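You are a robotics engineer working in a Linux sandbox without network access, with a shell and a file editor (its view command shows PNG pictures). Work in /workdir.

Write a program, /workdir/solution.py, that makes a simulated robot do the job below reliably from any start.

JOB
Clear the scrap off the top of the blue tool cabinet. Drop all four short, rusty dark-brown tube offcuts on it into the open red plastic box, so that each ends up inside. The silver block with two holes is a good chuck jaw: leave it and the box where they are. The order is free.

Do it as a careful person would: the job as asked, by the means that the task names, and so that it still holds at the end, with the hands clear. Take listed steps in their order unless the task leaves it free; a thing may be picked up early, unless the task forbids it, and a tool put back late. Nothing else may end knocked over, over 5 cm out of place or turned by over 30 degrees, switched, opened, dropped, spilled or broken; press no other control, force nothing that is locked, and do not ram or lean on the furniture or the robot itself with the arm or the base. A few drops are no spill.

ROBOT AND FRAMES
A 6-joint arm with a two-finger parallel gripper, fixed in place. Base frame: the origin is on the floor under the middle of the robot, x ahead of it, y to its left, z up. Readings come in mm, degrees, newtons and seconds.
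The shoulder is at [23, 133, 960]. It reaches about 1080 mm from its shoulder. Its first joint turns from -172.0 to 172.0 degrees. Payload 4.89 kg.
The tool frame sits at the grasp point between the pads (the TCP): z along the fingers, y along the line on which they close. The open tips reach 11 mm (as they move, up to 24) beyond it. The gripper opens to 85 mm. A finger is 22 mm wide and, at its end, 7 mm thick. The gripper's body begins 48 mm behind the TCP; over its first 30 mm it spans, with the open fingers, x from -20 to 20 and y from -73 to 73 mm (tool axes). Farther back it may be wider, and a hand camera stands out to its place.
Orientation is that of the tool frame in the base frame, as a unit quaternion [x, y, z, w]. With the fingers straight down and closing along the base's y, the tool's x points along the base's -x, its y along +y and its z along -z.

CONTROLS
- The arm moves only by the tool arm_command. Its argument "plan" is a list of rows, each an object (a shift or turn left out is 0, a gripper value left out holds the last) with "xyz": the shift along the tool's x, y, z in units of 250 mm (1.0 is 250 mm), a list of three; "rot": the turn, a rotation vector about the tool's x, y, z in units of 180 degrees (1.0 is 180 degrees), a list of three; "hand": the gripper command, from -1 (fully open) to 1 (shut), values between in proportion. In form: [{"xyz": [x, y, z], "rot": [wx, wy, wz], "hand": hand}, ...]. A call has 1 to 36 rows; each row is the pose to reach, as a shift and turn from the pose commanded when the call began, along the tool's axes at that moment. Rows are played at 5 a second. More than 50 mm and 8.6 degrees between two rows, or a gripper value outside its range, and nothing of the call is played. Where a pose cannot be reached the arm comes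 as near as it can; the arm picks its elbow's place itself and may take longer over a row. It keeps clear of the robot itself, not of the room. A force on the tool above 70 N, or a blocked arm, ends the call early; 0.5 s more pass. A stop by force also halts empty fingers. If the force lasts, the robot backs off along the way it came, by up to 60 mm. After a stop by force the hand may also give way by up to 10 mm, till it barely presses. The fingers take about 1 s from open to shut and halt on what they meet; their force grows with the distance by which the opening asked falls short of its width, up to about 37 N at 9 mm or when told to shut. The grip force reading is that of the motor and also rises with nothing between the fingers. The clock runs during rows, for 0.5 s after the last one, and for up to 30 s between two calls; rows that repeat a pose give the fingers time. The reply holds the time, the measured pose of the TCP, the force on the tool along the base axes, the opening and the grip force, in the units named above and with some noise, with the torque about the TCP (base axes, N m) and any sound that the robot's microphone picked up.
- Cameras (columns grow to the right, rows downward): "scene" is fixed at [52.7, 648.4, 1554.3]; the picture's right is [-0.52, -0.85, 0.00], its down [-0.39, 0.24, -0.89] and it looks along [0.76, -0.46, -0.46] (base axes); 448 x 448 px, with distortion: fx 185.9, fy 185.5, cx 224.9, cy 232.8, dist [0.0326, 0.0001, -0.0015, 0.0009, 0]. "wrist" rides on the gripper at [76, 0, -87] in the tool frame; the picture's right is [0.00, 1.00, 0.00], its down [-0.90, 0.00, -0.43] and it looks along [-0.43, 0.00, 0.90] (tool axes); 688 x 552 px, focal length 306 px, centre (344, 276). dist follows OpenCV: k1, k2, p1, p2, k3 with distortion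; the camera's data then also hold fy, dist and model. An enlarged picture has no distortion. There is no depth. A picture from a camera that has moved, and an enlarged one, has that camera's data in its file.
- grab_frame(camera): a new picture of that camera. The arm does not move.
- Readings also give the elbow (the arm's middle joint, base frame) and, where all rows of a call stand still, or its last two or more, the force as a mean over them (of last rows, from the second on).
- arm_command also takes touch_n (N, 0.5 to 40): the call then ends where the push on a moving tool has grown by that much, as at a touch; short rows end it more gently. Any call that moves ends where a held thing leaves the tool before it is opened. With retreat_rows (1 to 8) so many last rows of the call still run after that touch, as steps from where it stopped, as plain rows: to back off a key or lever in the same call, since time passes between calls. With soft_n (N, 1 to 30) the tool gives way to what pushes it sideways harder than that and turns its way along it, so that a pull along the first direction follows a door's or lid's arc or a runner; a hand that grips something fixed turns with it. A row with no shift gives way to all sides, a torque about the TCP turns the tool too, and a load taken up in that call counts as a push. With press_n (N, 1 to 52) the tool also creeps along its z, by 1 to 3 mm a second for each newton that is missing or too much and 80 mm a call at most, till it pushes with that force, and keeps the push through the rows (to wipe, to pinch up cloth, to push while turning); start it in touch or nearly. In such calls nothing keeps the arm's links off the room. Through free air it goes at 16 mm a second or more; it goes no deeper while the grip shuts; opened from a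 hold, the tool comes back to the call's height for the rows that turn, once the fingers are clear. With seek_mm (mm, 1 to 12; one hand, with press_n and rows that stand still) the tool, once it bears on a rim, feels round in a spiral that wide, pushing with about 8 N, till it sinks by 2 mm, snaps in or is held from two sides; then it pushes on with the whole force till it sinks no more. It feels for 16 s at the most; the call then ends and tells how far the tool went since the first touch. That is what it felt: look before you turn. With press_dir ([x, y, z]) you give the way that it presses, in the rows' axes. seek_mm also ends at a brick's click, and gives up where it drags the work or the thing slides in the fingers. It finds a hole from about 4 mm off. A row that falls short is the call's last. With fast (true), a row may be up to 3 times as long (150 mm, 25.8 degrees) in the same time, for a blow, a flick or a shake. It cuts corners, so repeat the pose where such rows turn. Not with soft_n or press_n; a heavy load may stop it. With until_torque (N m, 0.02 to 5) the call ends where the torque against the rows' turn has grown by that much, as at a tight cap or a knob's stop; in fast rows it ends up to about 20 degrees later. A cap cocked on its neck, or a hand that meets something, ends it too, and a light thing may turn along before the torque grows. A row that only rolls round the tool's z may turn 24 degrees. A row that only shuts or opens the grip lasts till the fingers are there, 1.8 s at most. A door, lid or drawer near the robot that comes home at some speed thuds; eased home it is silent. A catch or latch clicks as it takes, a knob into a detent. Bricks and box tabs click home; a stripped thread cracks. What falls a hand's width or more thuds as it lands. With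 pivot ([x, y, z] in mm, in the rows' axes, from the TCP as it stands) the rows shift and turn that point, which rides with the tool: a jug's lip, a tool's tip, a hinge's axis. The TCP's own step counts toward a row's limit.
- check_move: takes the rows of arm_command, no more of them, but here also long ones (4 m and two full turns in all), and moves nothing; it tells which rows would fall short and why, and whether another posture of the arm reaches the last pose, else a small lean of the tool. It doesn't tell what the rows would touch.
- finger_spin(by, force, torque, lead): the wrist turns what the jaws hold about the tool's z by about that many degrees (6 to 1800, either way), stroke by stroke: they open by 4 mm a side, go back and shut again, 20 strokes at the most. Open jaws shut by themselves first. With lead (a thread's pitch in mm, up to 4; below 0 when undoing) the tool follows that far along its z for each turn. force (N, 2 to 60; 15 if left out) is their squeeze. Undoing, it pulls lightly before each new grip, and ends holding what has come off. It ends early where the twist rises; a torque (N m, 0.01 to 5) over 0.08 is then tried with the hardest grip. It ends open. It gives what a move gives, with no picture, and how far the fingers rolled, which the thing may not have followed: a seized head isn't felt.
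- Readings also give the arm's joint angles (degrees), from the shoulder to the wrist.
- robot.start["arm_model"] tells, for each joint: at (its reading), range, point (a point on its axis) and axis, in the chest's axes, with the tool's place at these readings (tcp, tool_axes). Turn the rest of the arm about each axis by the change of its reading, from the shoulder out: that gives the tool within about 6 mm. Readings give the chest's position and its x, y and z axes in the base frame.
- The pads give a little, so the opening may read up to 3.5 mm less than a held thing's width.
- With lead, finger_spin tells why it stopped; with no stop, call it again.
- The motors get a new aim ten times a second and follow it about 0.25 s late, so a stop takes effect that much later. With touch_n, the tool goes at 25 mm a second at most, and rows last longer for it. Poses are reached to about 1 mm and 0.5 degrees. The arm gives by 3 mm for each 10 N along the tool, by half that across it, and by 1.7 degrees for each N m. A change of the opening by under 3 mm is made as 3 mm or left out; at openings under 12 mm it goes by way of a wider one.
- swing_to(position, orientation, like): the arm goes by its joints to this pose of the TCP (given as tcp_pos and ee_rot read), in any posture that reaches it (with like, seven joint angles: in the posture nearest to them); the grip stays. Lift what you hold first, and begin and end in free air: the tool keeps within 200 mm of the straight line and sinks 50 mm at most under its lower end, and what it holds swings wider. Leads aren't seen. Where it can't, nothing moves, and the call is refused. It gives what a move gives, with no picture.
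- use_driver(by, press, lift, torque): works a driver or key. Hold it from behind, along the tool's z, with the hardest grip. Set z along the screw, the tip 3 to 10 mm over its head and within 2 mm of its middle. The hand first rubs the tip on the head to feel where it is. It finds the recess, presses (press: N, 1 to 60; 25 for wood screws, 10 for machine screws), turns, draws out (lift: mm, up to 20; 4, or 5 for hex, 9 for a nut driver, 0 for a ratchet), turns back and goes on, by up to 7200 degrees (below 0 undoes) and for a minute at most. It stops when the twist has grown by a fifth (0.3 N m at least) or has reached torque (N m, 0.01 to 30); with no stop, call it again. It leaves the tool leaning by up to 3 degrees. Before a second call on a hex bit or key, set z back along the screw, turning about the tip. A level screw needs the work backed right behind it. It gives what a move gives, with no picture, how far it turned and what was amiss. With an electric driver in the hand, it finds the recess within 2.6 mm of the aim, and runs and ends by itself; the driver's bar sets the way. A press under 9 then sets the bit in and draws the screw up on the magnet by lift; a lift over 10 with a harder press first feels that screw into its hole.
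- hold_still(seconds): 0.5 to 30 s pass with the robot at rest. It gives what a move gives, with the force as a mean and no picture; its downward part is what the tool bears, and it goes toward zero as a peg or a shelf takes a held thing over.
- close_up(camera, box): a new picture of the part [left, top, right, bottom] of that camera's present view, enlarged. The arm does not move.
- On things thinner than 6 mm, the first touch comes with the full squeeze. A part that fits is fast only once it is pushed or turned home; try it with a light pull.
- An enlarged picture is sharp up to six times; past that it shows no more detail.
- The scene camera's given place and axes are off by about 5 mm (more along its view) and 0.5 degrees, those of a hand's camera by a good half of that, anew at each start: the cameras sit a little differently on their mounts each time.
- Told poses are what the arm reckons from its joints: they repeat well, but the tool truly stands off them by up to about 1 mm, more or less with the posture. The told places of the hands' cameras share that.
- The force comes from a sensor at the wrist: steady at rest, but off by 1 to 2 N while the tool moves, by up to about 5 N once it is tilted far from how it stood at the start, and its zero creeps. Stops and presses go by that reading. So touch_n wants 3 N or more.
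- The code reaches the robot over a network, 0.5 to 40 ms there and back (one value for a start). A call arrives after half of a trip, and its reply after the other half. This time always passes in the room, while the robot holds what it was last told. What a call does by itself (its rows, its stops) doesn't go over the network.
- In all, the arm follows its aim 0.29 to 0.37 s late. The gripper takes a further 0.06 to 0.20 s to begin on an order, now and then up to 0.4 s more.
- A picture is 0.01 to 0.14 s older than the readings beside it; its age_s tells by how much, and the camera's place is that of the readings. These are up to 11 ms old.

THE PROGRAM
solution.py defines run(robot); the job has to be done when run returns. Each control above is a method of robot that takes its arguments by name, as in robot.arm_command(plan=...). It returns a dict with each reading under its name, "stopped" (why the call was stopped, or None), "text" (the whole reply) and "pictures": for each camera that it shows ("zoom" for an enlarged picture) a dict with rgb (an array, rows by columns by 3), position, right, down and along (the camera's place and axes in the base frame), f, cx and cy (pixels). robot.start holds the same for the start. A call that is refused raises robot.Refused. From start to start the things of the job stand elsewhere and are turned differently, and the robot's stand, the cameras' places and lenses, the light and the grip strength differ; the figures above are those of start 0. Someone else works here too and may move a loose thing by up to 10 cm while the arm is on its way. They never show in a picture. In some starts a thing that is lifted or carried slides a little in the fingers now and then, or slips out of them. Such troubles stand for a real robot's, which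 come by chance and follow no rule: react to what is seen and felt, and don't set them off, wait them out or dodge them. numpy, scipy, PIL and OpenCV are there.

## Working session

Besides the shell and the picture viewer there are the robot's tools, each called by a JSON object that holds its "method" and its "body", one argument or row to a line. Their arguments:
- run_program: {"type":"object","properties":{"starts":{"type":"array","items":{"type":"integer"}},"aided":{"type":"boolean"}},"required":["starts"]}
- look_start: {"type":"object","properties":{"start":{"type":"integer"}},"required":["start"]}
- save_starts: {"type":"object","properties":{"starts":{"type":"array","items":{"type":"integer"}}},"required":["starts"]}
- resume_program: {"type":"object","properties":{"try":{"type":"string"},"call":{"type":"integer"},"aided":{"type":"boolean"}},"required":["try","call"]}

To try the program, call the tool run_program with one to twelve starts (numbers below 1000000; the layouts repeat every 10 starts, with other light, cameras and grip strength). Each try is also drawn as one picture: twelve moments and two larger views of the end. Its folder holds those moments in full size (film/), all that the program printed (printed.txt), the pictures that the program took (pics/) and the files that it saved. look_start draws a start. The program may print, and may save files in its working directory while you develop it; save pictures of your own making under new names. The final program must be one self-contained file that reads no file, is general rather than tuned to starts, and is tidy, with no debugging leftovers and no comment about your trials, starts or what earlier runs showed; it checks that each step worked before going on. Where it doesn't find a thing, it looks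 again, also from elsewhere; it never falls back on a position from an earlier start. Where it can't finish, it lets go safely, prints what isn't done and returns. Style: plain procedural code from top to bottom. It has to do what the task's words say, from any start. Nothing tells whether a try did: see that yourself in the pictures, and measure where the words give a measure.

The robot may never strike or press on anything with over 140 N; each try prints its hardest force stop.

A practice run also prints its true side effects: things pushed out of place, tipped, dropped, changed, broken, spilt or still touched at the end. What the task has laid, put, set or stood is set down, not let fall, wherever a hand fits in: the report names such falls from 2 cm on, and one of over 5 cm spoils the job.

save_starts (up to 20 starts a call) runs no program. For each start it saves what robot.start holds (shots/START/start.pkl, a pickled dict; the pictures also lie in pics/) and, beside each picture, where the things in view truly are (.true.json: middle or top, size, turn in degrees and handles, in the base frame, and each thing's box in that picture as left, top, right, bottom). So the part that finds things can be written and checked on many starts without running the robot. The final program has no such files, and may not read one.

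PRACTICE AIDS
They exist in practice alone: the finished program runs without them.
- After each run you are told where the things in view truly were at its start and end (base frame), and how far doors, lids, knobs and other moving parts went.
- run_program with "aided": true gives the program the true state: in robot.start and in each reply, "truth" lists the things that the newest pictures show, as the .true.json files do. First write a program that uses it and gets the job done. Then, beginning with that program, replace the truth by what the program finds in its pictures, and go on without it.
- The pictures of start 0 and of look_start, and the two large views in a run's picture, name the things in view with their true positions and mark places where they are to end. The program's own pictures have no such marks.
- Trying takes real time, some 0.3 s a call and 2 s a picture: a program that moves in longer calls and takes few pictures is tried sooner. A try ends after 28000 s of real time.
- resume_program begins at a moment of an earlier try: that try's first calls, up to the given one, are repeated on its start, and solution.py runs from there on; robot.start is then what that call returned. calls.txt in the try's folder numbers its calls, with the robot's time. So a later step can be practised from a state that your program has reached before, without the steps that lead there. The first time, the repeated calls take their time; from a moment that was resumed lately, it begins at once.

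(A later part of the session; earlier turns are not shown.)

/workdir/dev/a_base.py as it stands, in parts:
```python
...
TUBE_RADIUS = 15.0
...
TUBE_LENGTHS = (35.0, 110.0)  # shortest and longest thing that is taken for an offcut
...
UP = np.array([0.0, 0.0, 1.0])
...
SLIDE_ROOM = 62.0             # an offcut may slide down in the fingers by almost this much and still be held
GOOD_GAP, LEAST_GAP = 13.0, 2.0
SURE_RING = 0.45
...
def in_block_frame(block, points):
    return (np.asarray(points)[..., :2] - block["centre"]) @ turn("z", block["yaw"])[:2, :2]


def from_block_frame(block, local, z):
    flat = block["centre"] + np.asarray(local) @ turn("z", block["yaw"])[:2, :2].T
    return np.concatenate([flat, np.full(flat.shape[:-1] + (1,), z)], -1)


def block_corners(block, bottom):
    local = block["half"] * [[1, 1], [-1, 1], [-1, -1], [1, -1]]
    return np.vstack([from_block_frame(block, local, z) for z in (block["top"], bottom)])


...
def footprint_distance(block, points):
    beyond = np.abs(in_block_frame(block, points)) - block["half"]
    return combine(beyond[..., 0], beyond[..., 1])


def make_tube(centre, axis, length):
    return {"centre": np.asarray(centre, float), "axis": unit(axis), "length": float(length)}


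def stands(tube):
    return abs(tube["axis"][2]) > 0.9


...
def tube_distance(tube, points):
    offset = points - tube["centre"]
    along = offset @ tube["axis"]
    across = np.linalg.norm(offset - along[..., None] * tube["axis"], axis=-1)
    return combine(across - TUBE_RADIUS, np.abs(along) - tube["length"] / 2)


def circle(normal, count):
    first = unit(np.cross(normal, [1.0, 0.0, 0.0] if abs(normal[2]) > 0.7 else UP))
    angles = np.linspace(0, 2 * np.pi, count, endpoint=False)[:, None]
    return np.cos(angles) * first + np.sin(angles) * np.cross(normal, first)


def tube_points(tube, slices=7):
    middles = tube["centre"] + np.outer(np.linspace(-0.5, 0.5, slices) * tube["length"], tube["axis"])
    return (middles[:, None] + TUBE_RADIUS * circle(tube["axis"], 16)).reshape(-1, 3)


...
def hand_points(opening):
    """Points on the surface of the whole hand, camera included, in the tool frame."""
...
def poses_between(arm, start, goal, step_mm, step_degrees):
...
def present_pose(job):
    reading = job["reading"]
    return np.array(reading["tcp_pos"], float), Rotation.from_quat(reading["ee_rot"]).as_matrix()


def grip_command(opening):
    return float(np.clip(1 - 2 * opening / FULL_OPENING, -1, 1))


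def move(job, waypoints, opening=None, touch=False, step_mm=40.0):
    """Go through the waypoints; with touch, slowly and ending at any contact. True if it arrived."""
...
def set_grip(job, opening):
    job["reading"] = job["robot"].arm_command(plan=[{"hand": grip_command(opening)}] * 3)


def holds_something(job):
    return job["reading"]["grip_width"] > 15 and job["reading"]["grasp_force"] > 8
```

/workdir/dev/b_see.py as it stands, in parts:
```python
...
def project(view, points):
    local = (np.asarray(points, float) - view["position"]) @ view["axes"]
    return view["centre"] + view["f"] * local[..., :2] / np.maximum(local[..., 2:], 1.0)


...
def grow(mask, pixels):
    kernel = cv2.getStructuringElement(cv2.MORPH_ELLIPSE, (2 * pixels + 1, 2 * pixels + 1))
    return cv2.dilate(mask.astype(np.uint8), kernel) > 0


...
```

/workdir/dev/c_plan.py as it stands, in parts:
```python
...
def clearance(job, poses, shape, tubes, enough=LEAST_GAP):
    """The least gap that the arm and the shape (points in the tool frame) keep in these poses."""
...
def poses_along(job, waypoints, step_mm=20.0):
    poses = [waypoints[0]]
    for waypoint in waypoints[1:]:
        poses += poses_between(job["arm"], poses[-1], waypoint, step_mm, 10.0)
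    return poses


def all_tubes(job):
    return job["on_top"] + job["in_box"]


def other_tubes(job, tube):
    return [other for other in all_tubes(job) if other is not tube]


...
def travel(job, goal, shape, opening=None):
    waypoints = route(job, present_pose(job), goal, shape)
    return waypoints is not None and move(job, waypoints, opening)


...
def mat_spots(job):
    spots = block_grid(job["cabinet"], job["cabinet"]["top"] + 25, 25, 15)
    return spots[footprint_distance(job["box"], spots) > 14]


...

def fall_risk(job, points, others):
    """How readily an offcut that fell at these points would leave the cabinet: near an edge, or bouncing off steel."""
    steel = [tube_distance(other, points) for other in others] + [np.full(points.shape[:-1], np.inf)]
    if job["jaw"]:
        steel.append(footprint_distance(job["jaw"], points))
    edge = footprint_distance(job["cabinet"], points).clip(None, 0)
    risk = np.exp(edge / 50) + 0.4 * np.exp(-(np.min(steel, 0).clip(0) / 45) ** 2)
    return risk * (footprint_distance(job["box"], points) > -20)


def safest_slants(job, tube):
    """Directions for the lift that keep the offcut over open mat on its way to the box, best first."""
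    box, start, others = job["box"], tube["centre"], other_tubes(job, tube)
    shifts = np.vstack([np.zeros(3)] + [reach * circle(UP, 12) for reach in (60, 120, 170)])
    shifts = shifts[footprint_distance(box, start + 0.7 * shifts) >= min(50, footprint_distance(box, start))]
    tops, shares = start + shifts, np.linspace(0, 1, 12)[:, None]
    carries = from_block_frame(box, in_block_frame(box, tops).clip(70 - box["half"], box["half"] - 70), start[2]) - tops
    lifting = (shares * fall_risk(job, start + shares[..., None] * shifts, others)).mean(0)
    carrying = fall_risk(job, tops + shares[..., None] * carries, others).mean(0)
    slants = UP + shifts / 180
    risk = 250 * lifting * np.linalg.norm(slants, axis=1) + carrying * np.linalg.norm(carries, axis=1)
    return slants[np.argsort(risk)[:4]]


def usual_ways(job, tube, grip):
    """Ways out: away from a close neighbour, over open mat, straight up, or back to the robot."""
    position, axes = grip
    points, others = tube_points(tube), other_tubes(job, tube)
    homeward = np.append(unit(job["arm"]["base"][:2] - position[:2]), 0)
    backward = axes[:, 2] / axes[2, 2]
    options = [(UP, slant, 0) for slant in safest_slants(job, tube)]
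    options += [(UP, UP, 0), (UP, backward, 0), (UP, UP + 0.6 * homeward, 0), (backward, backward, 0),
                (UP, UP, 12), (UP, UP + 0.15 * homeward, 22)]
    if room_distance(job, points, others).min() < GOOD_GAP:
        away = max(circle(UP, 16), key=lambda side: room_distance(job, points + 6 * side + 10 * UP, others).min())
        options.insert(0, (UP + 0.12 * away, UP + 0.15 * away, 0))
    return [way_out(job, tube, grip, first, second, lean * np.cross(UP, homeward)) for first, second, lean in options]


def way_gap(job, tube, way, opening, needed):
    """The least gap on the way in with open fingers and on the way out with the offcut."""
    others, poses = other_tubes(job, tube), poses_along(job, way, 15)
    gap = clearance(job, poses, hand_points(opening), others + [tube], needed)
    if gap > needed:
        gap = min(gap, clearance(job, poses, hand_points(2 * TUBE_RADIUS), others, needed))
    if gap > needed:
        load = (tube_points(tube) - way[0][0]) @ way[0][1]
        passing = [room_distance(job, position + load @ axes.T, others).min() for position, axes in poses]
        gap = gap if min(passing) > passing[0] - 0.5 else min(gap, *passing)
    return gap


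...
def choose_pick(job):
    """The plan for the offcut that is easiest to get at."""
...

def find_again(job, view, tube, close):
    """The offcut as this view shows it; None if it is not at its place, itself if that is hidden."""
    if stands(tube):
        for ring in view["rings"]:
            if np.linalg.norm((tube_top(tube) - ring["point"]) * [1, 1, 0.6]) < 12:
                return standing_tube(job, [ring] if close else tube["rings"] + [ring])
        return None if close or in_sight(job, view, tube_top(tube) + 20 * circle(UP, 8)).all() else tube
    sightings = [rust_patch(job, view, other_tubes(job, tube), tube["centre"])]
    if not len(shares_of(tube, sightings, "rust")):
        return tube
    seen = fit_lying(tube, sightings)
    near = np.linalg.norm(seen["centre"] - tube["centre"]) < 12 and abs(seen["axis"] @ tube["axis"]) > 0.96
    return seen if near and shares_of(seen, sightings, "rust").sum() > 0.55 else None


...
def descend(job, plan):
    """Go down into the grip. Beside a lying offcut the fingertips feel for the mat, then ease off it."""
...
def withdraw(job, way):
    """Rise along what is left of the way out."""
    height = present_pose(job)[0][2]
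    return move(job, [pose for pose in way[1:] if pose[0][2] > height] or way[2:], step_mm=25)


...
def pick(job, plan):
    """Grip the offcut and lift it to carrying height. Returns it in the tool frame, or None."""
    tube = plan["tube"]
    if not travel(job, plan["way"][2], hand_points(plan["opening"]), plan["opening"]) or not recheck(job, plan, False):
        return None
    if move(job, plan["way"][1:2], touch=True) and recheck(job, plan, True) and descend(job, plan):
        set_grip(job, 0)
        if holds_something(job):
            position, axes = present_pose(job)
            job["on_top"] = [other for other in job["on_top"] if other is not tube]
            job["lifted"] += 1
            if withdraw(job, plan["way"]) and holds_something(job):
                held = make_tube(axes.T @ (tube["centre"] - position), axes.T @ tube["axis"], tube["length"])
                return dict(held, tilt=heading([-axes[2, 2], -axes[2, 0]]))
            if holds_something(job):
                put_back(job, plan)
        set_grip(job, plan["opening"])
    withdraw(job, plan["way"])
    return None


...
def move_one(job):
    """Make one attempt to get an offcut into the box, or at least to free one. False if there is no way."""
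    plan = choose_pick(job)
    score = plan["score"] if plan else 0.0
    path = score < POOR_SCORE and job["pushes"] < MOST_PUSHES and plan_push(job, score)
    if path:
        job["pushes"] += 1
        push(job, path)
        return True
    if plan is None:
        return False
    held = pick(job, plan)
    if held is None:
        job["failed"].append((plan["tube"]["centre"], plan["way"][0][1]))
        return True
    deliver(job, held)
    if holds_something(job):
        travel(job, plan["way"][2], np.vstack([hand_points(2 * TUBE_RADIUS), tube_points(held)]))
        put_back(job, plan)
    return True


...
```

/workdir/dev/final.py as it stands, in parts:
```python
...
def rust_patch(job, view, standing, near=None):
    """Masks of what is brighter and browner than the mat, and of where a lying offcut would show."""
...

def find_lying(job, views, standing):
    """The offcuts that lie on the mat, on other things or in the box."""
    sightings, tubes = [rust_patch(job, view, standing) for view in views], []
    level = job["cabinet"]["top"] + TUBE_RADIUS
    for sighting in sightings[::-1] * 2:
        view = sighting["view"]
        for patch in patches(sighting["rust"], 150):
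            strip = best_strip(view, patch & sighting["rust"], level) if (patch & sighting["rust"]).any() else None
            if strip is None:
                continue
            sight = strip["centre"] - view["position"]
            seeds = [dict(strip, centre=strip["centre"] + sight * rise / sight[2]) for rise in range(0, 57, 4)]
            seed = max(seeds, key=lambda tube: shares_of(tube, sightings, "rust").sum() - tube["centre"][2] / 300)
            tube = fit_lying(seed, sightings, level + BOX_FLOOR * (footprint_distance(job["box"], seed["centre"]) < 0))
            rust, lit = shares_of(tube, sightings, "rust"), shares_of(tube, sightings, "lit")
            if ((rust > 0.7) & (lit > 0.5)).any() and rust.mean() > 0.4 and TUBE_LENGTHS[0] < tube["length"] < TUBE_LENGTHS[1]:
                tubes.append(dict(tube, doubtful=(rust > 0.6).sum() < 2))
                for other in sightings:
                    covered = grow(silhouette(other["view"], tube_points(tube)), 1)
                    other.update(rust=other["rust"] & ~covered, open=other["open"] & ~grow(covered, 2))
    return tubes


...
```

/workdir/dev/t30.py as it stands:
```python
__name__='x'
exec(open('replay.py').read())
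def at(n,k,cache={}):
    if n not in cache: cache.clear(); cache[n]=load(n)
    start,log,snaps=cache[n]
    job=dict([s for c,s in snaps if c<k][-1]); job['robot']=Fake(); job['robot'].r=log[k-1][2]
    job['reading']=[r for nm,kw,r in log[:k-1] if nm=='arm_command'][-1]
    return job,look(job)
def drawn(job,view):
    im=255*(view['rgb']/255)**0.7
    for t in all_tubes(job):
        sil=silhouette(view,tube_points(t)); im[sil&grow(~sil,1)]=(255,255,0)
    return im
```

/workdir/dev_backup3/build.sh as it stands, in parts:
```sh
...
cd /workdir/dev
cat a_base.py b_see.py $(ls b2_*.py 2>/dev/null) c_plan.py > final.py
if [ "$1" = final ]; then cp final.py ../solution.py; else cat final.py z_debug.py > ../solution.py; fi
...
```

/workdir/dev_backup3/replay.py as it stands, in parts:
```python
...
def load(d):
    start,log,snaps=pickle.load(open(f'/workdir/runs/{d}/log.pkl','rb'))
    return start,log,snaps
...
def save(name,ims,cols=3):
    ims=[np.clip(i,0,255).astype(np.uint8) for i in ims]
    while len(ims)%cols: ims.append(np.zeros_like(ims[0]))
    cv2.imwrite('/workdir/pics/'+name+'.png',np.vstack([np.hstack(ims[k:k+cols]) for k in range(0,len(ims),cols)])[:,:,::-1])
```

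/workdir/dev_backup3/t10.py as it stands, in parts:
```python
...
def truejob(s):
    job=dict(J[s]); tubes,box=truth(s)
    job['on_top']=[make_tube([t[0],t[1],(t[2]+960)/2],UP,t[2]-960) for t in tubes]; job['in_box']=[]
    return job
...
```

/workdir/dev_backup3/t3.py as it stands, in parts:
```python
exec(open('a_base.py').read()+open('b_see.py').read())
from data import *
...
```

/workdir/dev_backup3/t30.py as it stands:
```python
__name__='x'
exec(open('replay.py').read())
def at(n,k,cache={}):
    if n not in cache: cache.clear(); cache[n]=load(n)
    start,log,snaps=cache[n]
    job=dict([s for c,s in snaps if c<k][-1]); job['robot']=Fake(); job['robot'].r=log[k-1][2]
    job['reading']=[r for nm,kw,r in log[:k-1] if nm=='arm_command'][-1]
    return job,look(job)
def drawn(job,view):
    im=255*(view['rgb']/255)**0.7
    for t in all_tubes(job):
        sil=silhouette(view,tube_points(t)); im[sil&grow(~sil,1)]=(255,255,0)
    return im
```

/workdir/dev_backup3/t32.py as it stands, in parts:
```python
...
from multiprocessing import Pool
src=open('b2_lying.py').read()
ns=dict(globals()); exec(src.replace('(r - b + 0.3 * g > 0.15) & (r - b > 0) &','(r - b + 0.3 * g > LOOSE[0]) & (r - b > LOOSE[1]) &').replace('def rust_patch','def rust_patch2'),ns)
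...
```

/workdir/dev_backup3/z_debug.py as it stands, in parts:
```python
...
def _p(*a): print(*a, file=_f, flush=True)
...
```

{"method": "run_program", "body": {
  "starts": [18,29,50,51,52,53,54,55,56,57]
}}

```text
start 18: the program ran to its end; ended at 581 s after 191 calls; force stops 0; side effects: none; picture: runs/024_start18/film.png
truly, at the start (base frame, mm): rusty offcut middle [780.0, -88.0, 985.0], turned -26.0 degrees; scrap box middle [705.0, -293.0, 1045.0], turned -87.0 degrees; rusty offcut middle [625.0, 74.0, 989.0], turned -156.0 degrees; rusty offcut middle [891.0, -27.0, 1005.0], turned -49.0 degrees; rusty offcut middle [626.0, -2.0, 997.0], turned -63.0 degrees
truly, at the end (base frame, mm): rusty offcut middle [828.0, -331.0, 979.0], turned -119.0 degrees; scrap box middle [705.0, -293.0, 1045.0], turned -87.0 degrees; rusty offcut middle [744.0, -246.0, 979.0], turned -26.0 degrees; rusty offcut middle [722.0, -334.0, 979.0], turned -66.0 degrees; rusty offcut middle [637.0, -255.0, 1001.0], turned -63.0 degrees
truly, parts that move: top tool cabinet drawer slides from 0 (shut) to 375 (open) mm: 0 at the start, 0 to 0 on the way, 0 at the end; second tool cabinet drawer slides from 0 (shut) to 375 (open) mm: 0 at the start, 0 to 0 on the way, 0 at the end; third tool cabinet drawer slides from 0 (shut) to 375 (open) mm: 0 at the start, 0 to 0 on the way, 0 at the end; fourth tool cabinet drawer slides from 0 (shut) to 375 (open) mm: 0 at the start, 0 to 0 on the way, 0 at the end
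#28 recheck False True
PUT BACK
PUT BACK
Done: all 4 offcuts are in the box.

start 29: the program ran to its end; ended at 660 s after 206 calls; force stops 0; side effects: none; picture: runs/024_start29/film.png
truly, at the start (base frame, mm): rusty offcut middle [885.0, -228.0, 985.0], turned -98.0 degrees; scrap box middle [650.0, -256.0, 1045.0], turned -177.0 degrees; rusty offcut middle [707.0, 6.0, 989.0], turned -58.0 degrees; rusty offcut middle [664.0, 129.0, 1005.0], turned -20.0 degrees; rusty offcut middle [549.0, 141.0, 997.0], turned 94.0 degrees
truly, at the end (base frame, mm): rusty offcut middle [821.0, -92.0, 975.0], turned 82.0 degrees; scrap box middle [650.0, -256.0, 1045.0], turned -177.0 degrees; rusty offcut middle [688.0, -215.0, 979.0], turned 56.0 degrees; rusty offcut middle [710.0, -316.0, 979.0], turned -81.0 degrees; rusty offcut middle [631.0, -165.0, 1001.0], turned 95.0 degrees; soft chuck jaw middle [700.0, 75.0, 980.0], turned 2.0 degrees
truly, parts that move: top tool cabinet drawer slides from 0 (shut) to 375 (open) mm: 0 at the start, 0 to 0 on the way, 0 at the end; second tool cabinet drawer slides from 0 (shut) to 375 (open) mm: 0 at the start, 0 to 0 on the way, 0 at the end; third tool cabinet drawer slides from 0 (shut) to 375 (open) mm: 0 at the start, 0 to 0 on the way, 0 at the end; fourth tool cabinet drawer slides from 0 (shut) to 375 (open) mm: 0 at the start, 0 to 0 on the way, 0 at the end
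#62 [793.3, -1.7, 1074.0] w=0.0  the held thing left the too
#96 [786.9, 26.7, 1120.6] w=0.0  the held thing left the too
search None
push None
search None
push None
search None
push None
Not done: 3 of 4 offcuts seen in the box, 1 on the cabinet.

start 50: the program ran to its end; ended at 955 s after 294 calls; force stops 0; side effects: offcut on the floor; picture: runs/024_start50/film.png
truly, at the start (base frame, mm): rusty offcut middle [743.0, 9.0, 985.0], turned 22.0 degrees; scrap box middle [760.0, -246.0, 1045.0], turned 0.0 degrees; rusty offcut middle [576.0, 48.0, 989.0], turned -63.0 degrees; rusty offcut middle [657.0, 165.0, 1005.0], turned -90.0 degrees; rusty offcut middle [611.0, 167.0, 997.0], turned -4.0 degrees
truly, at the end (base frame, mm): rusty offcut middle [747.0, -132.0, 979.0], turned 96.0 degrees; scrap box middle [760.0, -247.0, 1045.0], turned 0.0 degrees; rusty offcut middle [722.0, -210.0, 979.0], turned -156.0 degrees; rusty offcut middle [721.0, -312.0, 979.0], turned -47.0 degrees; rusty offcut middle [522.0, 415.0, 15.0], turned -49.0 degrees; top tool cabinet drawer middle [661.0, -150.0, 872.0], slid to 0.0 (shut 0.0, open 375.0)
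truly, parts that move: top tool cabinet drawer slides from 0 (shut) to 375 (open) mm: 0 at the start, 0 to 0 on the way, 0 at the end; second tool cabinet drawer slides from 0 (shut) to 375 (open) mm: 0 at the start, 0 to 0 on the way, 0 at the end; third tool cabinet drawer slides from 0 (shut) to 375 (open) mm: 0 at the start, 0 to 0 on the way, 0 at the end; fourth tool cabinet drawer slides from 0 (shut) to 375 (open) mm: 0 at the start, 0 to 0 on the way, 0 at the end
#108 recheck False True
push None
push None
push None
Not done: 3 of 4 offcuts seen in the box, 0 on the cabinet.

start 51: the program ran to its end; ended at 444 s after 154 calls; force stops 0; side effects: offcut on the floor; offcut is still touched; offcut was dropped, not set down; picture: runs/024_start51/film.png
truly, at the start (base frame, mm): rusty offcut middle [864.0, 208.0, 985.0], turned -98.0 degrees; scrap box middle [814.0, -230.0, 1045.0], turned 0.0 degrees; rusty offcut middle [563.0, 45.0, 989.0], turned -176.0 degrees; rusty offcut middle [939.0, 205.0, 1005.0], turned -158.0 degrees; rusty offcut middle [569.0, 128.0, 997.0], turned -8.0 degrees
truly, at the end (base frame, mm): rusty offcut middle [113.0, 3.0, 155.0], turned 84.0 degrees; scrap box middle [814.0, -230.0, 1045.0], turned 0.0 degrees; rusty offcut middle [776.0, -139.0, 993.0], turned -119.0 degrees; rusty offcut middle [856.0, -141.0, 1009.0], turned 172.0 degrees; rusty offcut middle [657.0, 360.0, 15.0], turned 6.0 degrees
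truly, parts that move: top tool cabinet drawer slides from 0 (shut) to 375 (open) mm: 0 at the start, 0 to 0 on the way, -0 at the end; second tool cabinet drawer slides from 0 (shut) to 375 (open) mm: 0 at the start, 0 to 0 on the way, 0 at the end; third tool cabinet drawer slides from 0 (shut) to 375 (open) mm: 0 at the start, 0 to 0 on the way, 0 at the end; fourth tool cabinet drawer slides from 0 (shut) to 375 (open) mm: 0 at the start, 0 to 0 on the way, 0 at the end
#10 recheck False True
#46 [719.3, 123.9, 1224.3] w=0.0 : the held thing left the to
push None
push None
push None
Not done: 2 of 4 offcuts seen in the box, 0 on the cabinet.

start 52: the program ran to its end; ended at 765 s after 273 calls; force stops 0; side effects: offcut on the floor; offcut on the floor; picture: runs/024_start52/film.png
truly, at the start (base frame, mm): rusty offcut middle [750.0, 137.0, 985.0], turned 172.0 degrees; scrap box middle [625.0, -280.0, 1045.0], turned 0.0 degrees; rusty offcut middle [597.0, 88.0, 989.0], turned 22.0 degrees; rusty offcut middle [834.0, -46.0, 1005.0], turned -90.0 degrees; rusty offcut middle [577.0, 159.0, 997.0], turned 73.0 degrees; soft chuck jaw middle [615.0, 40.0, 980.0], turned 0.0 degrees
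truly, at the end (base frame, mm): rusty offcut middle [842.0, 830.0, 15.0], turned 180.0 degrees; scrap box middle [625.0, -280.0, 1045.0], turned 0.0 degrees; rusty offcut middle [583.0, -189.0, 993.0], turned 22.0 degrees; rusty offcut middle [666.0, -191.0, 979.0], turned 48.0 degrees; rusty offcut middle [543.0, 284.0, 15.0], turned -71.0 degrees
truly, parts that move: top tool cabinet drawer slides from 0 (shut) to 375 (open) mm: 0 at the start, 0 to 0 on the way, 0 at the end; second tool cabinet drawer slides from 0 (shut) to 375 (open) mm: 0 at the start, 0 to 0 on the way, 0 at the end; third tool cabinet drawer slides from 0 (shut) to 375 (open) mm: 0 at the start, 0 to 0 on the way, 0 at the end; fourth tool cabinet drawer slides from 0 (shut) to 375 (open) mm: 0 at the start, 0 to 0 on the way, 0 at the end
push None
push None
push None
Not done: 2 of 4 offcuts seen in the box, 0 on the cabinet.

start 53: the program ran to its end; ended at 822 s after 247 calls; force stops 0; side effects: offcut on the floor; picture: runs/024_start53/film.png
truly, at the start (base frame, mm): rusty offcut middle [719.0, 156.0, 985.0], turned 99.0 degrees; scrap box middle [760.0, -241.0, 1045.0], turned 0.0 degrees; rusty offcut middle [579.0, 103.0, 989.0], turned -89.0 degrees; rusty offcut middle [959.0, 27.0, 1005.0], turned -81.0 degrees; rusty offcut middle [634.0, 65.0, 997.0], turned -8.0 degrees
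truly, at the end (base frame, mm): rusty offcut middle [260.0, -8.0, 15.0], turned 4.0 degrees; scrap box middle [760.0, -243.0, 1045.0], turned 0.0 degrees; rusty offcut middle [718.0, -336.0, 979.0], turned -12.0 degrees; soft chuck jaw middle [750.0, 79.0, 980.0], turned 0.0 degrees
truly, parts that move: top tool cabinet drawer slides from 0 (shut) to 375 (open) mm: 0 at the start, 0 to 0 on the way, -0 at the end; second tool cabinet drawer slides from 0 (shut) to 375 (open) mm: 0 at the start, 0 to 0 on the way, 0 at the end; third tool cabinet drawer slides from 0 (shut) to 375 (open) mm: 0 at the start, 0 to 0 on the way, 0 at the end; fourth tool cabinet drawer slides from 0 (shut) to 375 (open) mm: 0 at the start, 0 to 0 on the way, 0 at the end
push None
push None
push None
Not done: 3 of 4 offcuts seen in the box, 0 on the cabinet.

start 54: the program ran to its end; ended at 531 s after 187 calls; force stops 0; side effects: none; picture: runs/024_start54/film.png
truly, at the start (base frame, mm): rusty offcut middle [753.0, -43.0, 985.0], turned -91.0 degrees; scrap box middle [632.0, -282.0, 1045.0], turned 180.0 degrees; rusty offcut middle [553.0, -51.0, 989.0], turned 175.0 degrees; rusty offcut middle [811.0, -11.0, 1005.0], turned -161.0 degrees; rusty offcut middle [509.0, 18.0, 997.0], turned -110.0 degrees; soft chuck jaw middle [586.0, 40.0, 980.0], turned 0.0 degrees
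truly, at the end (base frame, mm): rusty offcut middle [591.0, -244.0, 989.0], turned -90.0 degrees; scrap box middle [632.0, -282.0, 1045.0], turned -180.0 degrees; rusty offcut middle [644.0, -377.0, 993.0], turned 145.0 degrees; rusty offcut middle [672.0, -295.0, 979.0], turned -68.0 degrees; rusty offcut middle [675.0, -187.0, 979.0], turned -42.0 degrees; soft chuck jaw middle [586.0, 39.0, 980.0], turned 1.0 degrees; top tool cabinet drawer middle [561.0, -150.0, 872.0], slid to 0.0 (shut 0.0, open 375.0)
truly, parts that move: top tool cabinet drawer slides from 0 (shut) to 375 (open) mm: 0 at the start, 0 to 0 on the way, 0 at the end; second tool cabinet drawer slides from 0 (shut) to 375 (open) mm: 0 at the start, 0 to 0 on the way, 0 at the end; third tool cabinet drawer slides from 0 (shut) to 375 (open) mm: 0 at the start, 0 to 0 on the way, 0 at the end; fourth tool cabinet drawer slides from 0 (shut) to 375 (open) mm: 0 at the start, 0 to 0 on the way, 0 at the end
#99 recheck False True
Done: all 4 offcuts are in the box.

start 55: the program ran to its end; ended at 1040 s after 311 calls; force stops 0; side effects: offcut on the floor; picture: runs/024_start55/film.png
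truly, at the start (base frame, mm): rusty offcut middle [797.0, 187.0, 985.0], turned -66.0 degrees; scrap box middle [747.0, -230.0, 1045.0], turned 0.0 degrees; rusty offcut middle [544.0, 163.0, 989.0], turned -117.0 degrees; rusty offcut middle [717.0, 143.0, 1005.0], turned -119.0 degrees; rusty offcut middle [621.0, 50.0, 997.0], turned 3.0 degrees
truly, at the end (base frame, mm): rusty offcut middle [775.0, -96.0, 979.0], turned 131.0 degrees; scrap box middle [747.0, -231.0, 1045.0], turned 0.0 degrees; rusty offcut middle [714.0, -182.0, 979.0], turned -159.0 degrees; rusty offcut middle [678.0, -270.0, 979.0], turned 29.0 degrees
truly, parts that move: top tool cabinet drawer slides from 0 (shut) to 375 (open) mm: 0 at the start, 0 to 0 on the way, 0 at the end; second tool cabinet drawer slides from 0 (shut) to 375 (open) mm: 0 at the start, 0 to 0 on the way, 0 at the end; third tool cabinet drawer slides from 0 (shut) to 375 (open) mm: 0 at the start, 0 to 0 on the way, 0 at the end; fourth tool cabinet drawer slides from 0 (shut) to 375 (open) mm: 0 at the start, 0 to 0 on the way, 0 at the end
#94 [844.2, 57.9, 1112.1] w=0.0  the held thing left the too
PUT BACK
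#226 [676.2, 19.3, 1108.0] w=9.6  the held thing left the too
push None
push None
push None
Not done: 3 of 4 offcuts seen in the box, 0 on the cabinet.

start 56: the program ran to its end; ended at 468 s after 144 calls; force stops 0; side effects: offcut on the floor; offcut on the floor; offcut on the floor; picture: runs/024_start56/film.png
truly, at the start (base frame, mm): rusty offcut middle [797.0, 150.0, 985.0], turned 16.0 degrees; scrap box middle [753.0, -241.0, 1045.0], turned -180.0 degrees; rusty offcut middle [546.0, -105.0, 989.0], turned 45.0 degrees; rusty offcut middle [690.0, -4.0, 1005.0], turned -175.0 degrees; rusty offcut middle [526.0, -17.0, 997.0], turned 31.0 degrees
truly, at the end (base frame, mm): scrap box middle [753.0, -241.0, 1045.0], turned -180.0 degrees; rusty offcut middle [389.0, -182.0, 15.0], turned 115.0 degrees; rusty offcut middle [246.0, 103.0, 15.0], turned -142.0 degrees; rusty offcut middle [231.0, -35.0, 83.0], turned 2.0 degrees; soft chuck jaw middle [728.0, 40.0, 980.0], turned 0.0 degrees; top tool cabinet drawer middle [611.0, -150.0, 872.0], slid to 0.0 (shut 0.0, open 375.0)
truly, parts that move: top tool cabinet drawer slides from 0 (shut) to 375 (open) mm: 0 at the start, 0 to 0 on the way, 0 at the end; second tool cabinet drawer slides from 0 (shut) to 375 (open) mm: 0 at the start, 0 to 0 on the way, 0 at the end; third tool cabinet drawer slides from 0 (shut) to 375 (open) mm: 0 at the start, 0 to 0 on the way, 0 at the end; fourth tool cabinet drawer slides from 0 (shut) to 375 (open) mm: 0 at the start, 0 to 0 on the way, 0 at the end
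push None
push None
push None
Not done: 0 of 4 offcuts seen in the box, 0 on the cabinet.

start 57: the program ran to its end; ended at 422 s after 156 calls; force stops 0; side effects: offcut on the floor; picture: runs/024_start57/film.png
truly, at the start (base frame, mm): rusty offcut middle [714.0, -19.0, 985.0], turned 45.0 degrees; scrap box middle [826.0, -330.0, 1045.0], turned 0.0 degrees; rusty offcut middle [563.0, -283.0, 989.0], turned 144.0 degrees; rusty offcut middle [801.0, -66.0, 1005.0], turned -156.0 degrees; rusty offcut middle [589.0, 8.0, 997.0], turned 166.0 degrees
truly, at the end (base frame, mm): scrap box middle [827.0, -330.0, 1045.0], turned 0.0 degrees; rusty offcut middle [786.0, -320.0, 993.0], turned 118.0 degrees; rusty offcut middle [770.0, -228.0, 979.0], turned 35.0 degrees; rusty offcut middle [850.0, -238.0, 1001.0], turned 166.0 degrees; soft chuck jaw middle [817.0, -9.0, 980.0], turned 0.0 degrees
truly, parts that move: top tool cabinet drawer slides from 0 (shut) to 375 (open) mm: 0 at the start, 0 to 0 on the way, 0 at the end; second tool cabinet drawer slides from 0 (shut) to 375 (open) mm: 0 at the start, 0 to 0 on the way, 0 at the end; third tool cabinet drawer slides from 0 (shut) to 375 (open) mm: 0 at the start, 0 to 0 on the way, 0 at the end; fourth tool cabinet drawer slides from 0 (shut) to 375 (open) mm: 0 at the start, 0 to 0 on the way, 0 at the end
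Done: all 4 offcuts are in the box.
```

```bash
cd /workdir/dev; cp final_v022.py ../solution.py; python3 t28.py 024; grep -E "^(take_stock|DROP)" /workdir/runs/024_start57/log.txt | cut -c1-220 | sed 's/| cab.*//' | tail -8
```

```text
024_start18
  42 S61 h222 edge 105 box 127 jaw 100 ->  L d135 edge 46 box 227;
  56 S91 h231 edge 122 box 61 jaw 57 ->  L d56 edge 67 box 67;
  108 S52 h189 edge 181 box 53 jaw 61 ->  L d109 edge 72 box 45;
  125  h187 edge 187 box 42 jaw 72 -> 
  145 L49 h151 edge 151 box 51 jaw 63 ->  L d81 edge 71 box 63;
  165 L51 h247 edge 108 box 129 jaw 43 ->  L d81 edge 108 box 48;
024_start29
  29 S91 h246 edge 118 box 91 jaw 59 ->  L d75 edge 140 box 90;
  45 S56 h178 edge 191 box 37 jaw 74 ->  L d77 edge 140 box 31;
  62  h193 edge 144 box 45 jaw 74 -> 
  79 L59 h155 edge 129 box 68 jaw 69 ->  L d41 edge 157 box 69;
  112  h261 edge 48 box 94 jaw 163 -> 
  164 S48 h264 edge 42 box 87 jaw 322 ->  L d35 edge 25 box 107;
  179 L50 h179 edge 67 box 64 jaw 283 ->  L d111 edge 105 box 32;
024_start50
  13 S57 h266 edge 134 box 38 jaw 75 ->  S d0 edge 134 box 38;
  27 S89 h262 edge 103 box 122 jaw 55 ->  L d36 edge 84 box 141;
  41 S74L91 h258 edge 68 box 74 jaw 106 ->  L d64 edge 97 box 128; L d80 edge 66 box 154;
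  62 L45L47 h252 edge 41 box 180 jaw 135 -> LOST L d24 edge 44 box 157;
  87 L89 h139 edge 84 box 131 jaw 85 ->  L d37 edge 57 box 157;
  130 S56 h170 edge 134 box 40 jaw 71 ->  L d53 edge 85 box 60;
  154 S49 h208 edge 162 box 63 jaw 40 ->  L d27 edge 177 box 48;
024_start51
  69 S75 h224 edge 120 box 107 jaw 102 -> LOST
024_start52
  13 S51 h249 edge 129 box 64 jaw 104 -> LOST
  37 S77 h173 edge 49 box 212 jaw 76 -> LOST
  87 S92 h197 edge 87 box 63 jaw 144 ->  L d87 edge 174 box 53;
  112 L90 h146 edge 164 box 97 jaw 24 ->  L d22 edge 176 box 85;
  137 L91 h193 edge 141 box 87 jaw 85 ->  L d30 edge 124 box 63;
  162 L91 h168 edge 116 box 107 jaw 108 ->  L d64 edge 98 box 46;
  187 L91 h147 edge 71 box 77 jaw 157 ->  L d13 edge 64 box 90;
024_start53
  29 S58 h199 edge 74 box 82 jaw 98 ->  L d104 edge 33 box 186;
  43 S50L59 h243 edge 103 box 67 jaw 75 -> LOST L d119 edge 34 box 186;
  68 L59 h166 edge 99 box 88 jaw 72 ->  L d2 edge 98 box 89;
  119 S89 h296 edge 136 box 68 jaw 63 ->  S d1 edge 137 box 67;
  137 S89 h267 edge 157 box 64 jaw 41 -> LOST S d0 edge 157 box 64;
  161 S90 h204 edge 157 box 64 jaw 40 ->  L d117 edge 97 box 46;
024_start54
  13 S74 h253 edge 150 box 53 jaw 53 ->  L d138 edge 71 box 190;
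  27 S91 h271 edge 141 box 121 jaw 101 ->  S d4 edge 137 box 124;
  41 S90 h253 edge 197 box 50 jaw 79 ->  L d38 edge 203 box 52;
  56 L76 h174 edge 120 box 141 jaw 41 ->  L d67 edge 60 box 201;
  71 L75 h158 edge 88 box 173 jaw 90 ->  L d8 edge 95 box 166;
  112 L89 h217 edge 158 box 103 jaw 70 ->  L d130 edge 61 box 150;
  127 L88 h166 edge 149 box 99 jaw 105 ->  L d16 edge 153 box 83;
024_start55
  13 S74 h185 edge 151 box 68 jaw 67 ->  L d40 edge 188 box 51;
  29 S51 h166 edge 116 box 143 jaw 28 ->  L d109 edge 63 box 58;
  45 S59 h209 edge 91 box 129 jaw 109 -> LOST
  69 S89L73 h210 edge 167 box 93 jaw 16 ->  L d31 edge 197 box 62; L d70 edge 177 box 44;
  94 L48 h152 edge 84 box 91 jaw 77 ->  L d64 edge 32 box 54;
  146 L49 h179 edge 115 box 63 jaw 62 ->  L d72 edge 50 box 33;
  198 L72 h181 edge 180 box 49 jaw 64 -> LOST
024_start56
  13 S73 h259 edge 78 box 61 jaw 121 -> LOST
  37 S50 h179 edge 118 box 102 jaw 28 -> LOST
  61 S57 h265 edge 54 box 59 jaw 197 -> LOST
take_stock (1.7s) top S[ 800.4  -65.3 1005. ]L92 | in S[ 785.3 -319.   991.1]L64 S[ 849.4 -237.1  999.1]L80 
take_stock (2.1s) top S[ 800.4  -65.3 1005. ]L92 | in S[ 785.3 -318.9  991.2]L64 S[ 849.4 -237.   999.4]L81 
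take_stock (3.6s) top S[ 800.3  -65.1 1004.9]L92 | in S[ 785.3 -318.9  991.2]L64 S[ 849.4 -236.7  998.9]L80 
DROP 128 [708.0, -65.0, 1222.0]
take_stock (1.0s) top L[679.9   4.5 974. ]L93@65 | in S[ 786.3 -323.   988.1]L58 S[ 849.  -237.5  998.6]L79 
take_stock (0.8s) top L[681.3   7.3 974. ]L86@65 | in S[ 785.2 -319.6  990.6]L63 S[ 849.4 -237.5  998.9]L80 
take_stock (1.4s) top L[688.9  23.1 974. ]L51@64 L[668.5 -19.6 974. ]L39@67 | in S[ 785.7 -319.2  991.1]L64 S[ 849.6 -237.4  999. ]L80 
take_stock (1.4s) top  | in S[ 785.6 -319.8  990.3]L63 S[ 849.1 -236.9  999.2]L80 L[ 783.9 -246.7  978. ]L42@120 L[ 758.6 -206.   978. ]L42@117 Traceback (most recent call last):
  File "/workdir/dev/t28.py", line 13, in <module>
    gone=[t for t in old if min(np.linalg.norm(t['centre']-u['centre']) for u in now)>12]
                            ~~~^^^^^^^^^^^^^^^^^^^^^^^^^^^^^^^^^^^^^^^^^^^^^^^^^^^^^^
ValueError: min() iterable argument is empty
```

```bash
cd /workdir/dev; cat > t36.py <<'EOF'
exec(open('t30.py').read())
n='024_start57'; start,log,snaps=load(n); ims=[]
for c,s in snaps[-2:]:
    ks=[k for k in range(1,c+1) if log[k-1][0]=='grab_frame'][-2:]
    for k in ks:
        job,view=at(n,k); job.update(on_top=s['on_top'],in_box=s['in_box'])
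        im=drawn(job,view); m=rust_patch(job,view,[t for t in all_tubes(job) if stands(t)])['rust']; im[m&grow(~m,1)]=(0,255,0)
        t=[t for t in all_tubes(job) if not stands(t)][0]
        u,v=np.clip(project(view,t['centre']).round().astype(int),[70,70],[688-70,552-70])
        ims.append(cv2.resize(im[v-70:v+70,u-70:u+70],None,fx=2,fy=2,interpolation=cv2.INTER_NEAREST))
save('rf',ims,4)
EOF
python3 t36.py
```

```text
(no output)
```

View /workdir/pics/rf.png

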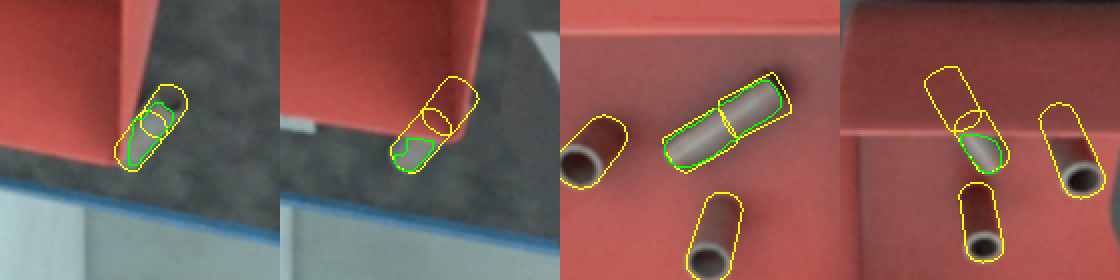

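```bash
cd /workdir/dev; python3 - <<'EOF'
s=open('b2_lying.py').read()
s=s.replace('''def find_lying(job, views, standing):''','''def joined(tubes, piece):
    """The offcuts with one more; but a piece that only continues one of them becomes part of it."""
    for k, tube in enumerate(tubes):
        ends = np.array([part["centre"] + side * part["length"] / 2 * part["axis"] for part in (tube, piece) for side in (1, -1)])
        first, last = max(itertools.combinations(ends, 2), key=lambda pair: np.linalg.norm(pair[1] - pair[0]))
        whole = make_tube((first + last) / 2, last - first, np.linalg.norm(last - first))
        off_line = np.linalg.norm(np.cross(ends - first, whole["axis"]), axis=1).max()
        if off_line < 7 and whole["length"] < min(tube["length"] + piece["length"] + 12, TUBE_LENGTHS[1] - 10):
            return tubes[:k] + [dict(whole, doubtful=True)] + tubes[k + 1:]
    return tubes + [piece]


def find_lying(job, views, standing):''')
s=s.replace('tubes.append(dict(tube, doubtful=(rust > 0.6).sum() < 2))','tubes = joined(tubes, dict(tube, doubtful=(rust > 0.6).sum() < 2))')
open('b2_lying.py','w').write(s)

s=open('c_plan.py').read(); o=open('final_v022.py').read()
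a=s.index('def fall_risk'); b=s.index('def way_gap')
s=s[:a]+o[o.index('def usual_ways'):o.index('def way_gap')]+s[b:]
s=s.replace('''def find_again(''','''def fall_risk(job, points, others):
    """How readily an offcut that fell on these points would leave the cabinet: near an edge, or bouncing off steel."""
    steel = [tube_distance(other, points) for other in others]
    if job["jaw"]:
        steel.append(footprint_distance(job["jaw"], points))
    edge = footprint_distance(job["cabinet"], points).clip(None, 0)
    return np.exp(-(edge / 110) ** 2) + sum(0.5 * np.exp(-(distance.clip(0) / 40) ** 2) for distance in steel)


def carry_way(job, plan):
    """The way out with the offcut in hand: low to the safest part of the mat and only there up, if there is room."""
    tube, box, (grip, (above, axes), (top, _)) = plan["tube"], job["box"], plan["way"]
    others, spots = other_tubes(job, tube), np.vstack([mat_spots(job), tube["centre"] + (top - above) * [1, 1, 0]])
    inside = from_block_frame(box, in_block_frame(box, spots).clip(-box["half"], box["half"]), spots[0, 2])
    onward = np.mean([fall_risk(job, points, others) for points in np.linspace(spots, inside, 6)], 0)
    shifts = (spots - tube["centre"]) * [1, 1, 0]
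    risks = (120 * fall_risk(job, spots, others) + onward * np.linalg.norm(inside - spots, axis=1)
             + 0.05 * np.linalg.norm(shifts, axis=1))
    sagging = (np.vstack([tube_points(tube), tube_points(tube) - SAG * UP]) - grip[0]) @ axes
    shape = np.vstack([hand_points(plan["opening"]), hand_points(2 * TUBE_RADIUS), sagging])
    for k in np.argsort(risks)[:np.sum(risks < risks[-1])]:
        for climb in (15, 45, 75):
            corner = above + shifts[k] + climb * UP
            way = [(above, axes), (corner, axes), (corner + (top[2] - corner[2]) * UP, axes)]
            if clearance(job, poses_along(job, way), shape, others, GOOD_GAP) >= GOOD_GAP:
                return [grip] + way
    return plan["way"]


def find_again(''')
s=s.replace('''    return move(job, [pose for pose in way[1:] if pose[0][2] > height] or way[2:], step_mm=25)''','''    return move(job, [pose for pose in way[1:] if pose[0][2] > height] or way[-1:], step_mm=25)''')
s=s.replace('''and descend(job, plan):
        set_grip(job, 0)
''','''and descend(job, plan):
        plan["way"] = carry_way(job, plan)
        set_grip(job, 0)
''')
s=s.replace('travel(job, plan["way"][2], np.vstack(','travel(job, plan["way"][-1], np.vstack(')
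open('c_plan.py','w').write(s)
s=open('a_base.py').read()
s=s.replace("GOOD_GAP, LEAST_GAP","SAG = 25.0                    # room for such sliding while it is carried low\nGOOD_GAP, LEAST_GAP",1)
open('a_base.py','w').write(s)
EOF
cat a_base.py b_see.py b2_lying.py c_plan.py > final.py
cat > t35.py <<'EOF'
__name__='x'
exec(open('t10.py').read())
ims=[]; R=[]; T=0
for s in range(10):
    im=np.full((400,280,3),255,np.uint8)
    job=truejob(s); job['failed']=[]; c0=job['cabinet']['centre']
    px=lambda p:np.int32([[140+(q[0]-c0[0])/2,200-(q[1]-c0[1])/2] for q in p])
    for blk,cc in ((job['cabinet'],(0,0,255)),(job['box'],(255,0,0)),(job['jaw'],(90,90,90))): cv2.polylines(im,[px(block_corners(blk,0)[:4])],True,cc,1)
    i=0
    while job['on_top']:
        p=choose_pick(job); t=time.time(); w=carry_way(job,p); T=max(T,time.time()-t); i+=1
        c=tuple(map(int,px([p['tube']['centre']])[0])); cv2.circle(im,c,7,(100,50,0),1); cv2.putText(im,str(i),(c[0]+8,c[1]+4),0,0.4,(0,0,0))
        col=(0,150,0) if len(w)==4 else (255,120,0)
        cv2.polylines(im,[px([q[0] for q in w])],False,col,1); cv2.circle(im,tuple(map(int,px([w[-1][0]])[0])),2,col,-1)
        R.append([fall_risk(job,np.append(q[-1][0][:2],985),other_tubes(job,p['tube'])) for q in (p['way'],w)])
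        if len(w)==4: print(round(w[2][0][2]-w[1][0][2]),end=' ')
        job['on_top']=[t for t in job['on_top'] if t is not p['tube']]
    ims.append(im)
print(np.mean(R,0).round(2).tolist(),T); save('rf',ims,5)
EOF
python3 t35.py
```

```text
15 45 75 45 45 15 75 45 15 15 45 15 15 75 45 75 15 75 75 75 75 45 75 15 45 75 75 45 75 75 15 75 75 15 [0.56, 0.31] 0.8103439807891846
```

View /workdir/pics/rf.png

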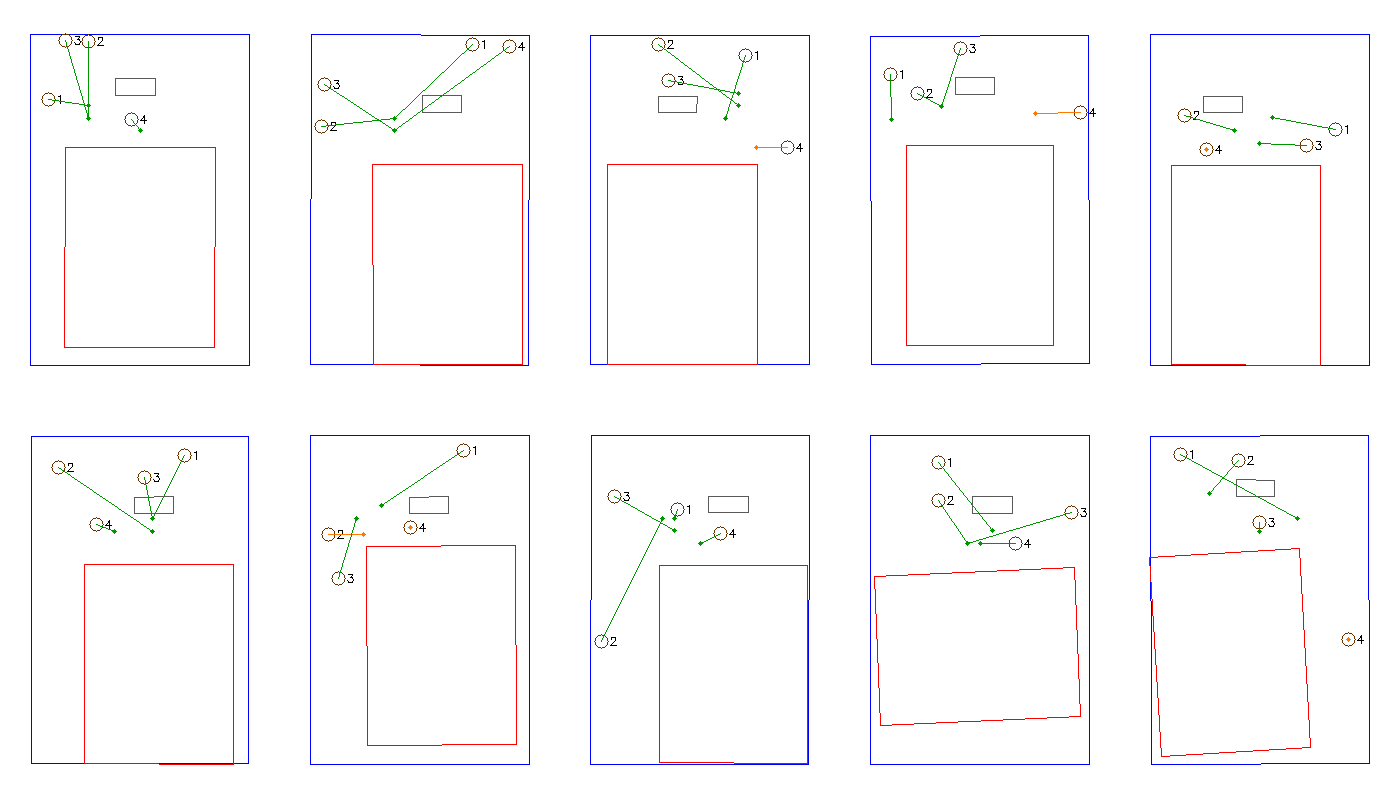

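```bash
cd /workdir/dev; python3 - <<'EOF'
s=open('c_plan.py').read()
a=s.index('def fall_risk'); b=s.index('def find_again')
s=s[:a]+'''def fall_risk(job, tube, start, end):
    """How readily an offcut that slipped on these stretches would bounce off the cabinet: high up, at an edge, over steel."""
    points = np.linspace(start, end, 8)
    below = points * [1, 1, 0] + (job["cabinet"]["top"] + TUBE_RADIUS) * UP
    steel = [tube_distance(other, below) for other in other_tubes(job, tube)]
    if job["jaw"]:
        steel.append(footprint_distance(job["jaw"], below))
    edge = footprint_distance(job["cabinet"], below).clip(None, 0)
    danger = np.exp(-(edge / 110) ** 2) + sum(0.5 * np.exp(-(distance.clip(0) / 40) ** 2) for distance in steel)
    return (danger * (points[..., 2] - tube["centre"][2]) ** 1.5).mean(0) * np.linalg.norm(end - start, axis=-1)


def carry_way(job, plan):
    """The way out with the offcut in hand: low to the safest part of the mat and only there up, if there is room."""
    tube, box, (grip, (above, axes), (top, _)) = plan["tube"], job["box"], plan["way"]
    corners = np.vstack([mat_spots(job) * [1, 1, 0] + (above[2] + climb) * UP for climb in (15, 45, 75)] + [top])
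    tops = corners * [1, 1, 0] + top[2] * UP
    rims = from_block_frame(box, in_block_frame(box, tops).clip(-box["half"], box["half"]), top[2])
    risks = sum(fall_risk(job, tube, start, end) for start, end in ((above, corners), (corners, tops), (tops, rims)))
    sagging = (np.vstack([tube_points(tube), tube_points(tube) - SAG * UP]) - grip[0]) @ axes
    shape = np.vstack([hand_points(plan["opening"]), hand_points(2 * TUBE_RADIUS), sagging])
    for k in np.argsort(risks)[:np.sum(risks < 0.9 * risks[-1])]:
        way = [(position, axes) for position in (above, corners[k], tops[k])]
        if clearance(job, poses_along(job, way), shape, other_tubes(job, tube), GOOD_GAP) >= GOOD_GAP:
            return [grip] + way
    return plan["way"]


'''+s[b:]
open('c_plan.py','w').write(s)
t=open('t35.py').read()
t=t.replace("R.append([fall_risk(job,np.append(q[-1][0][:2],985),other_tubes(job,p['tube'])) for q in (p['way'],w)])","""b=job['box']; rim=lambda q:from_block_frame(b,in_block_frame(b,q).clip(-b['half'],b['half']),q[2])
        P=[[x[0] for x in q[1:]]+[rim(q[-1][0])] for q in (p['way'],w)]
        R.append([sum(fall_risk(job,p['tube'],a,c) for a,c in zip(q,q[1:]))/230**1.5 for q in P]+[sum(np.linalg.norm(c-a) for a,c in zip(q,q[1:])) for q in P])""")
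open('t35.py','w').write(t)
EOF
cat a_base.py b_see.py b2_lying.py c_plan.py > final.py; python3 t35.py
cat > x_drop2.py <<'EOF'


# practice only: let go of each standing offcut once, at a random point between the first rise and the rim, at normal speed
_withdraw, _pick = withdraw, pick
_state = {"n": 0}
def pick(job, plan):
    _state["drop"] = stands(plan["tube"]) and _state["n"] < 6
    return _pick(job, plan)
def withdraw(job, way):
    if not (holds_something(job) and _state["drop"]):
        return _withdraw(job, way)
    _state["n"] += 1
    rng = np.random.default_rng(int(abs(job["mount"][0]) * 1e6) % 100000 + job["lifted"])
    box, (top, axes) = job["box"], way[-1]
    end = from_block_frame(box, in_block_frame(box, top).clip(60 - box["half"], box["half"] - 60), top[2])
    poses, marks = [present_pose(job)], []
    for waypoint in list(way[1:]) + ([(end, axes)] if len(way) == 4 or np.allclose(axes, way[0][1]) else []):
        poses += poses_between(job["arm"], poses[-1], waypoint, 25, 7.5); marks.append(len(poses))
    poses = poses[1:37]
    ok = [k for k in range(marks[0] - 1, len(poses)) if footprint_distance(box, poses[k][0]) > 0]
    k = int(rng.choice(ok)); position, axes = present_pose(job)
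    wobble = Rotation.from_rotvec(rng.normal(size=3) * 1.5, degrees=True).as_matrix()
    rows = [{"xyz": (axes.T @ (p - position) / 250).tolist(), "rot": (Rotation.from_matrix(axes.T @ a @ (wobble if j >= k - 2 else np.eye(3))).as_rotvec() / np.pi).tolist()} for j, (p, a) in enumerate(poses)]
    rows[k - 1]["hand"] = grip_command(44)
    _p("DROP", len(_log), poses[k][0].round().tolist(), "rows", len(ok))
    job["reading"] = job["robot"].arm_command(plan=rows)
    return False
EOF
cat final.py x_drop2.py z_debug.py > ../solution.py; python3 -m py_compile ../solution.py; rm -rf ../__pycache__
```

```text
15 45 75 45 45 15 75 45 15 15 45 45 75 75 45 75 15 75 75 75 75 45 15 15 75 45 75 45 15 75 75 15 [116.85, 64.2, 288.32, 314.9] 0.7110137939453125
```

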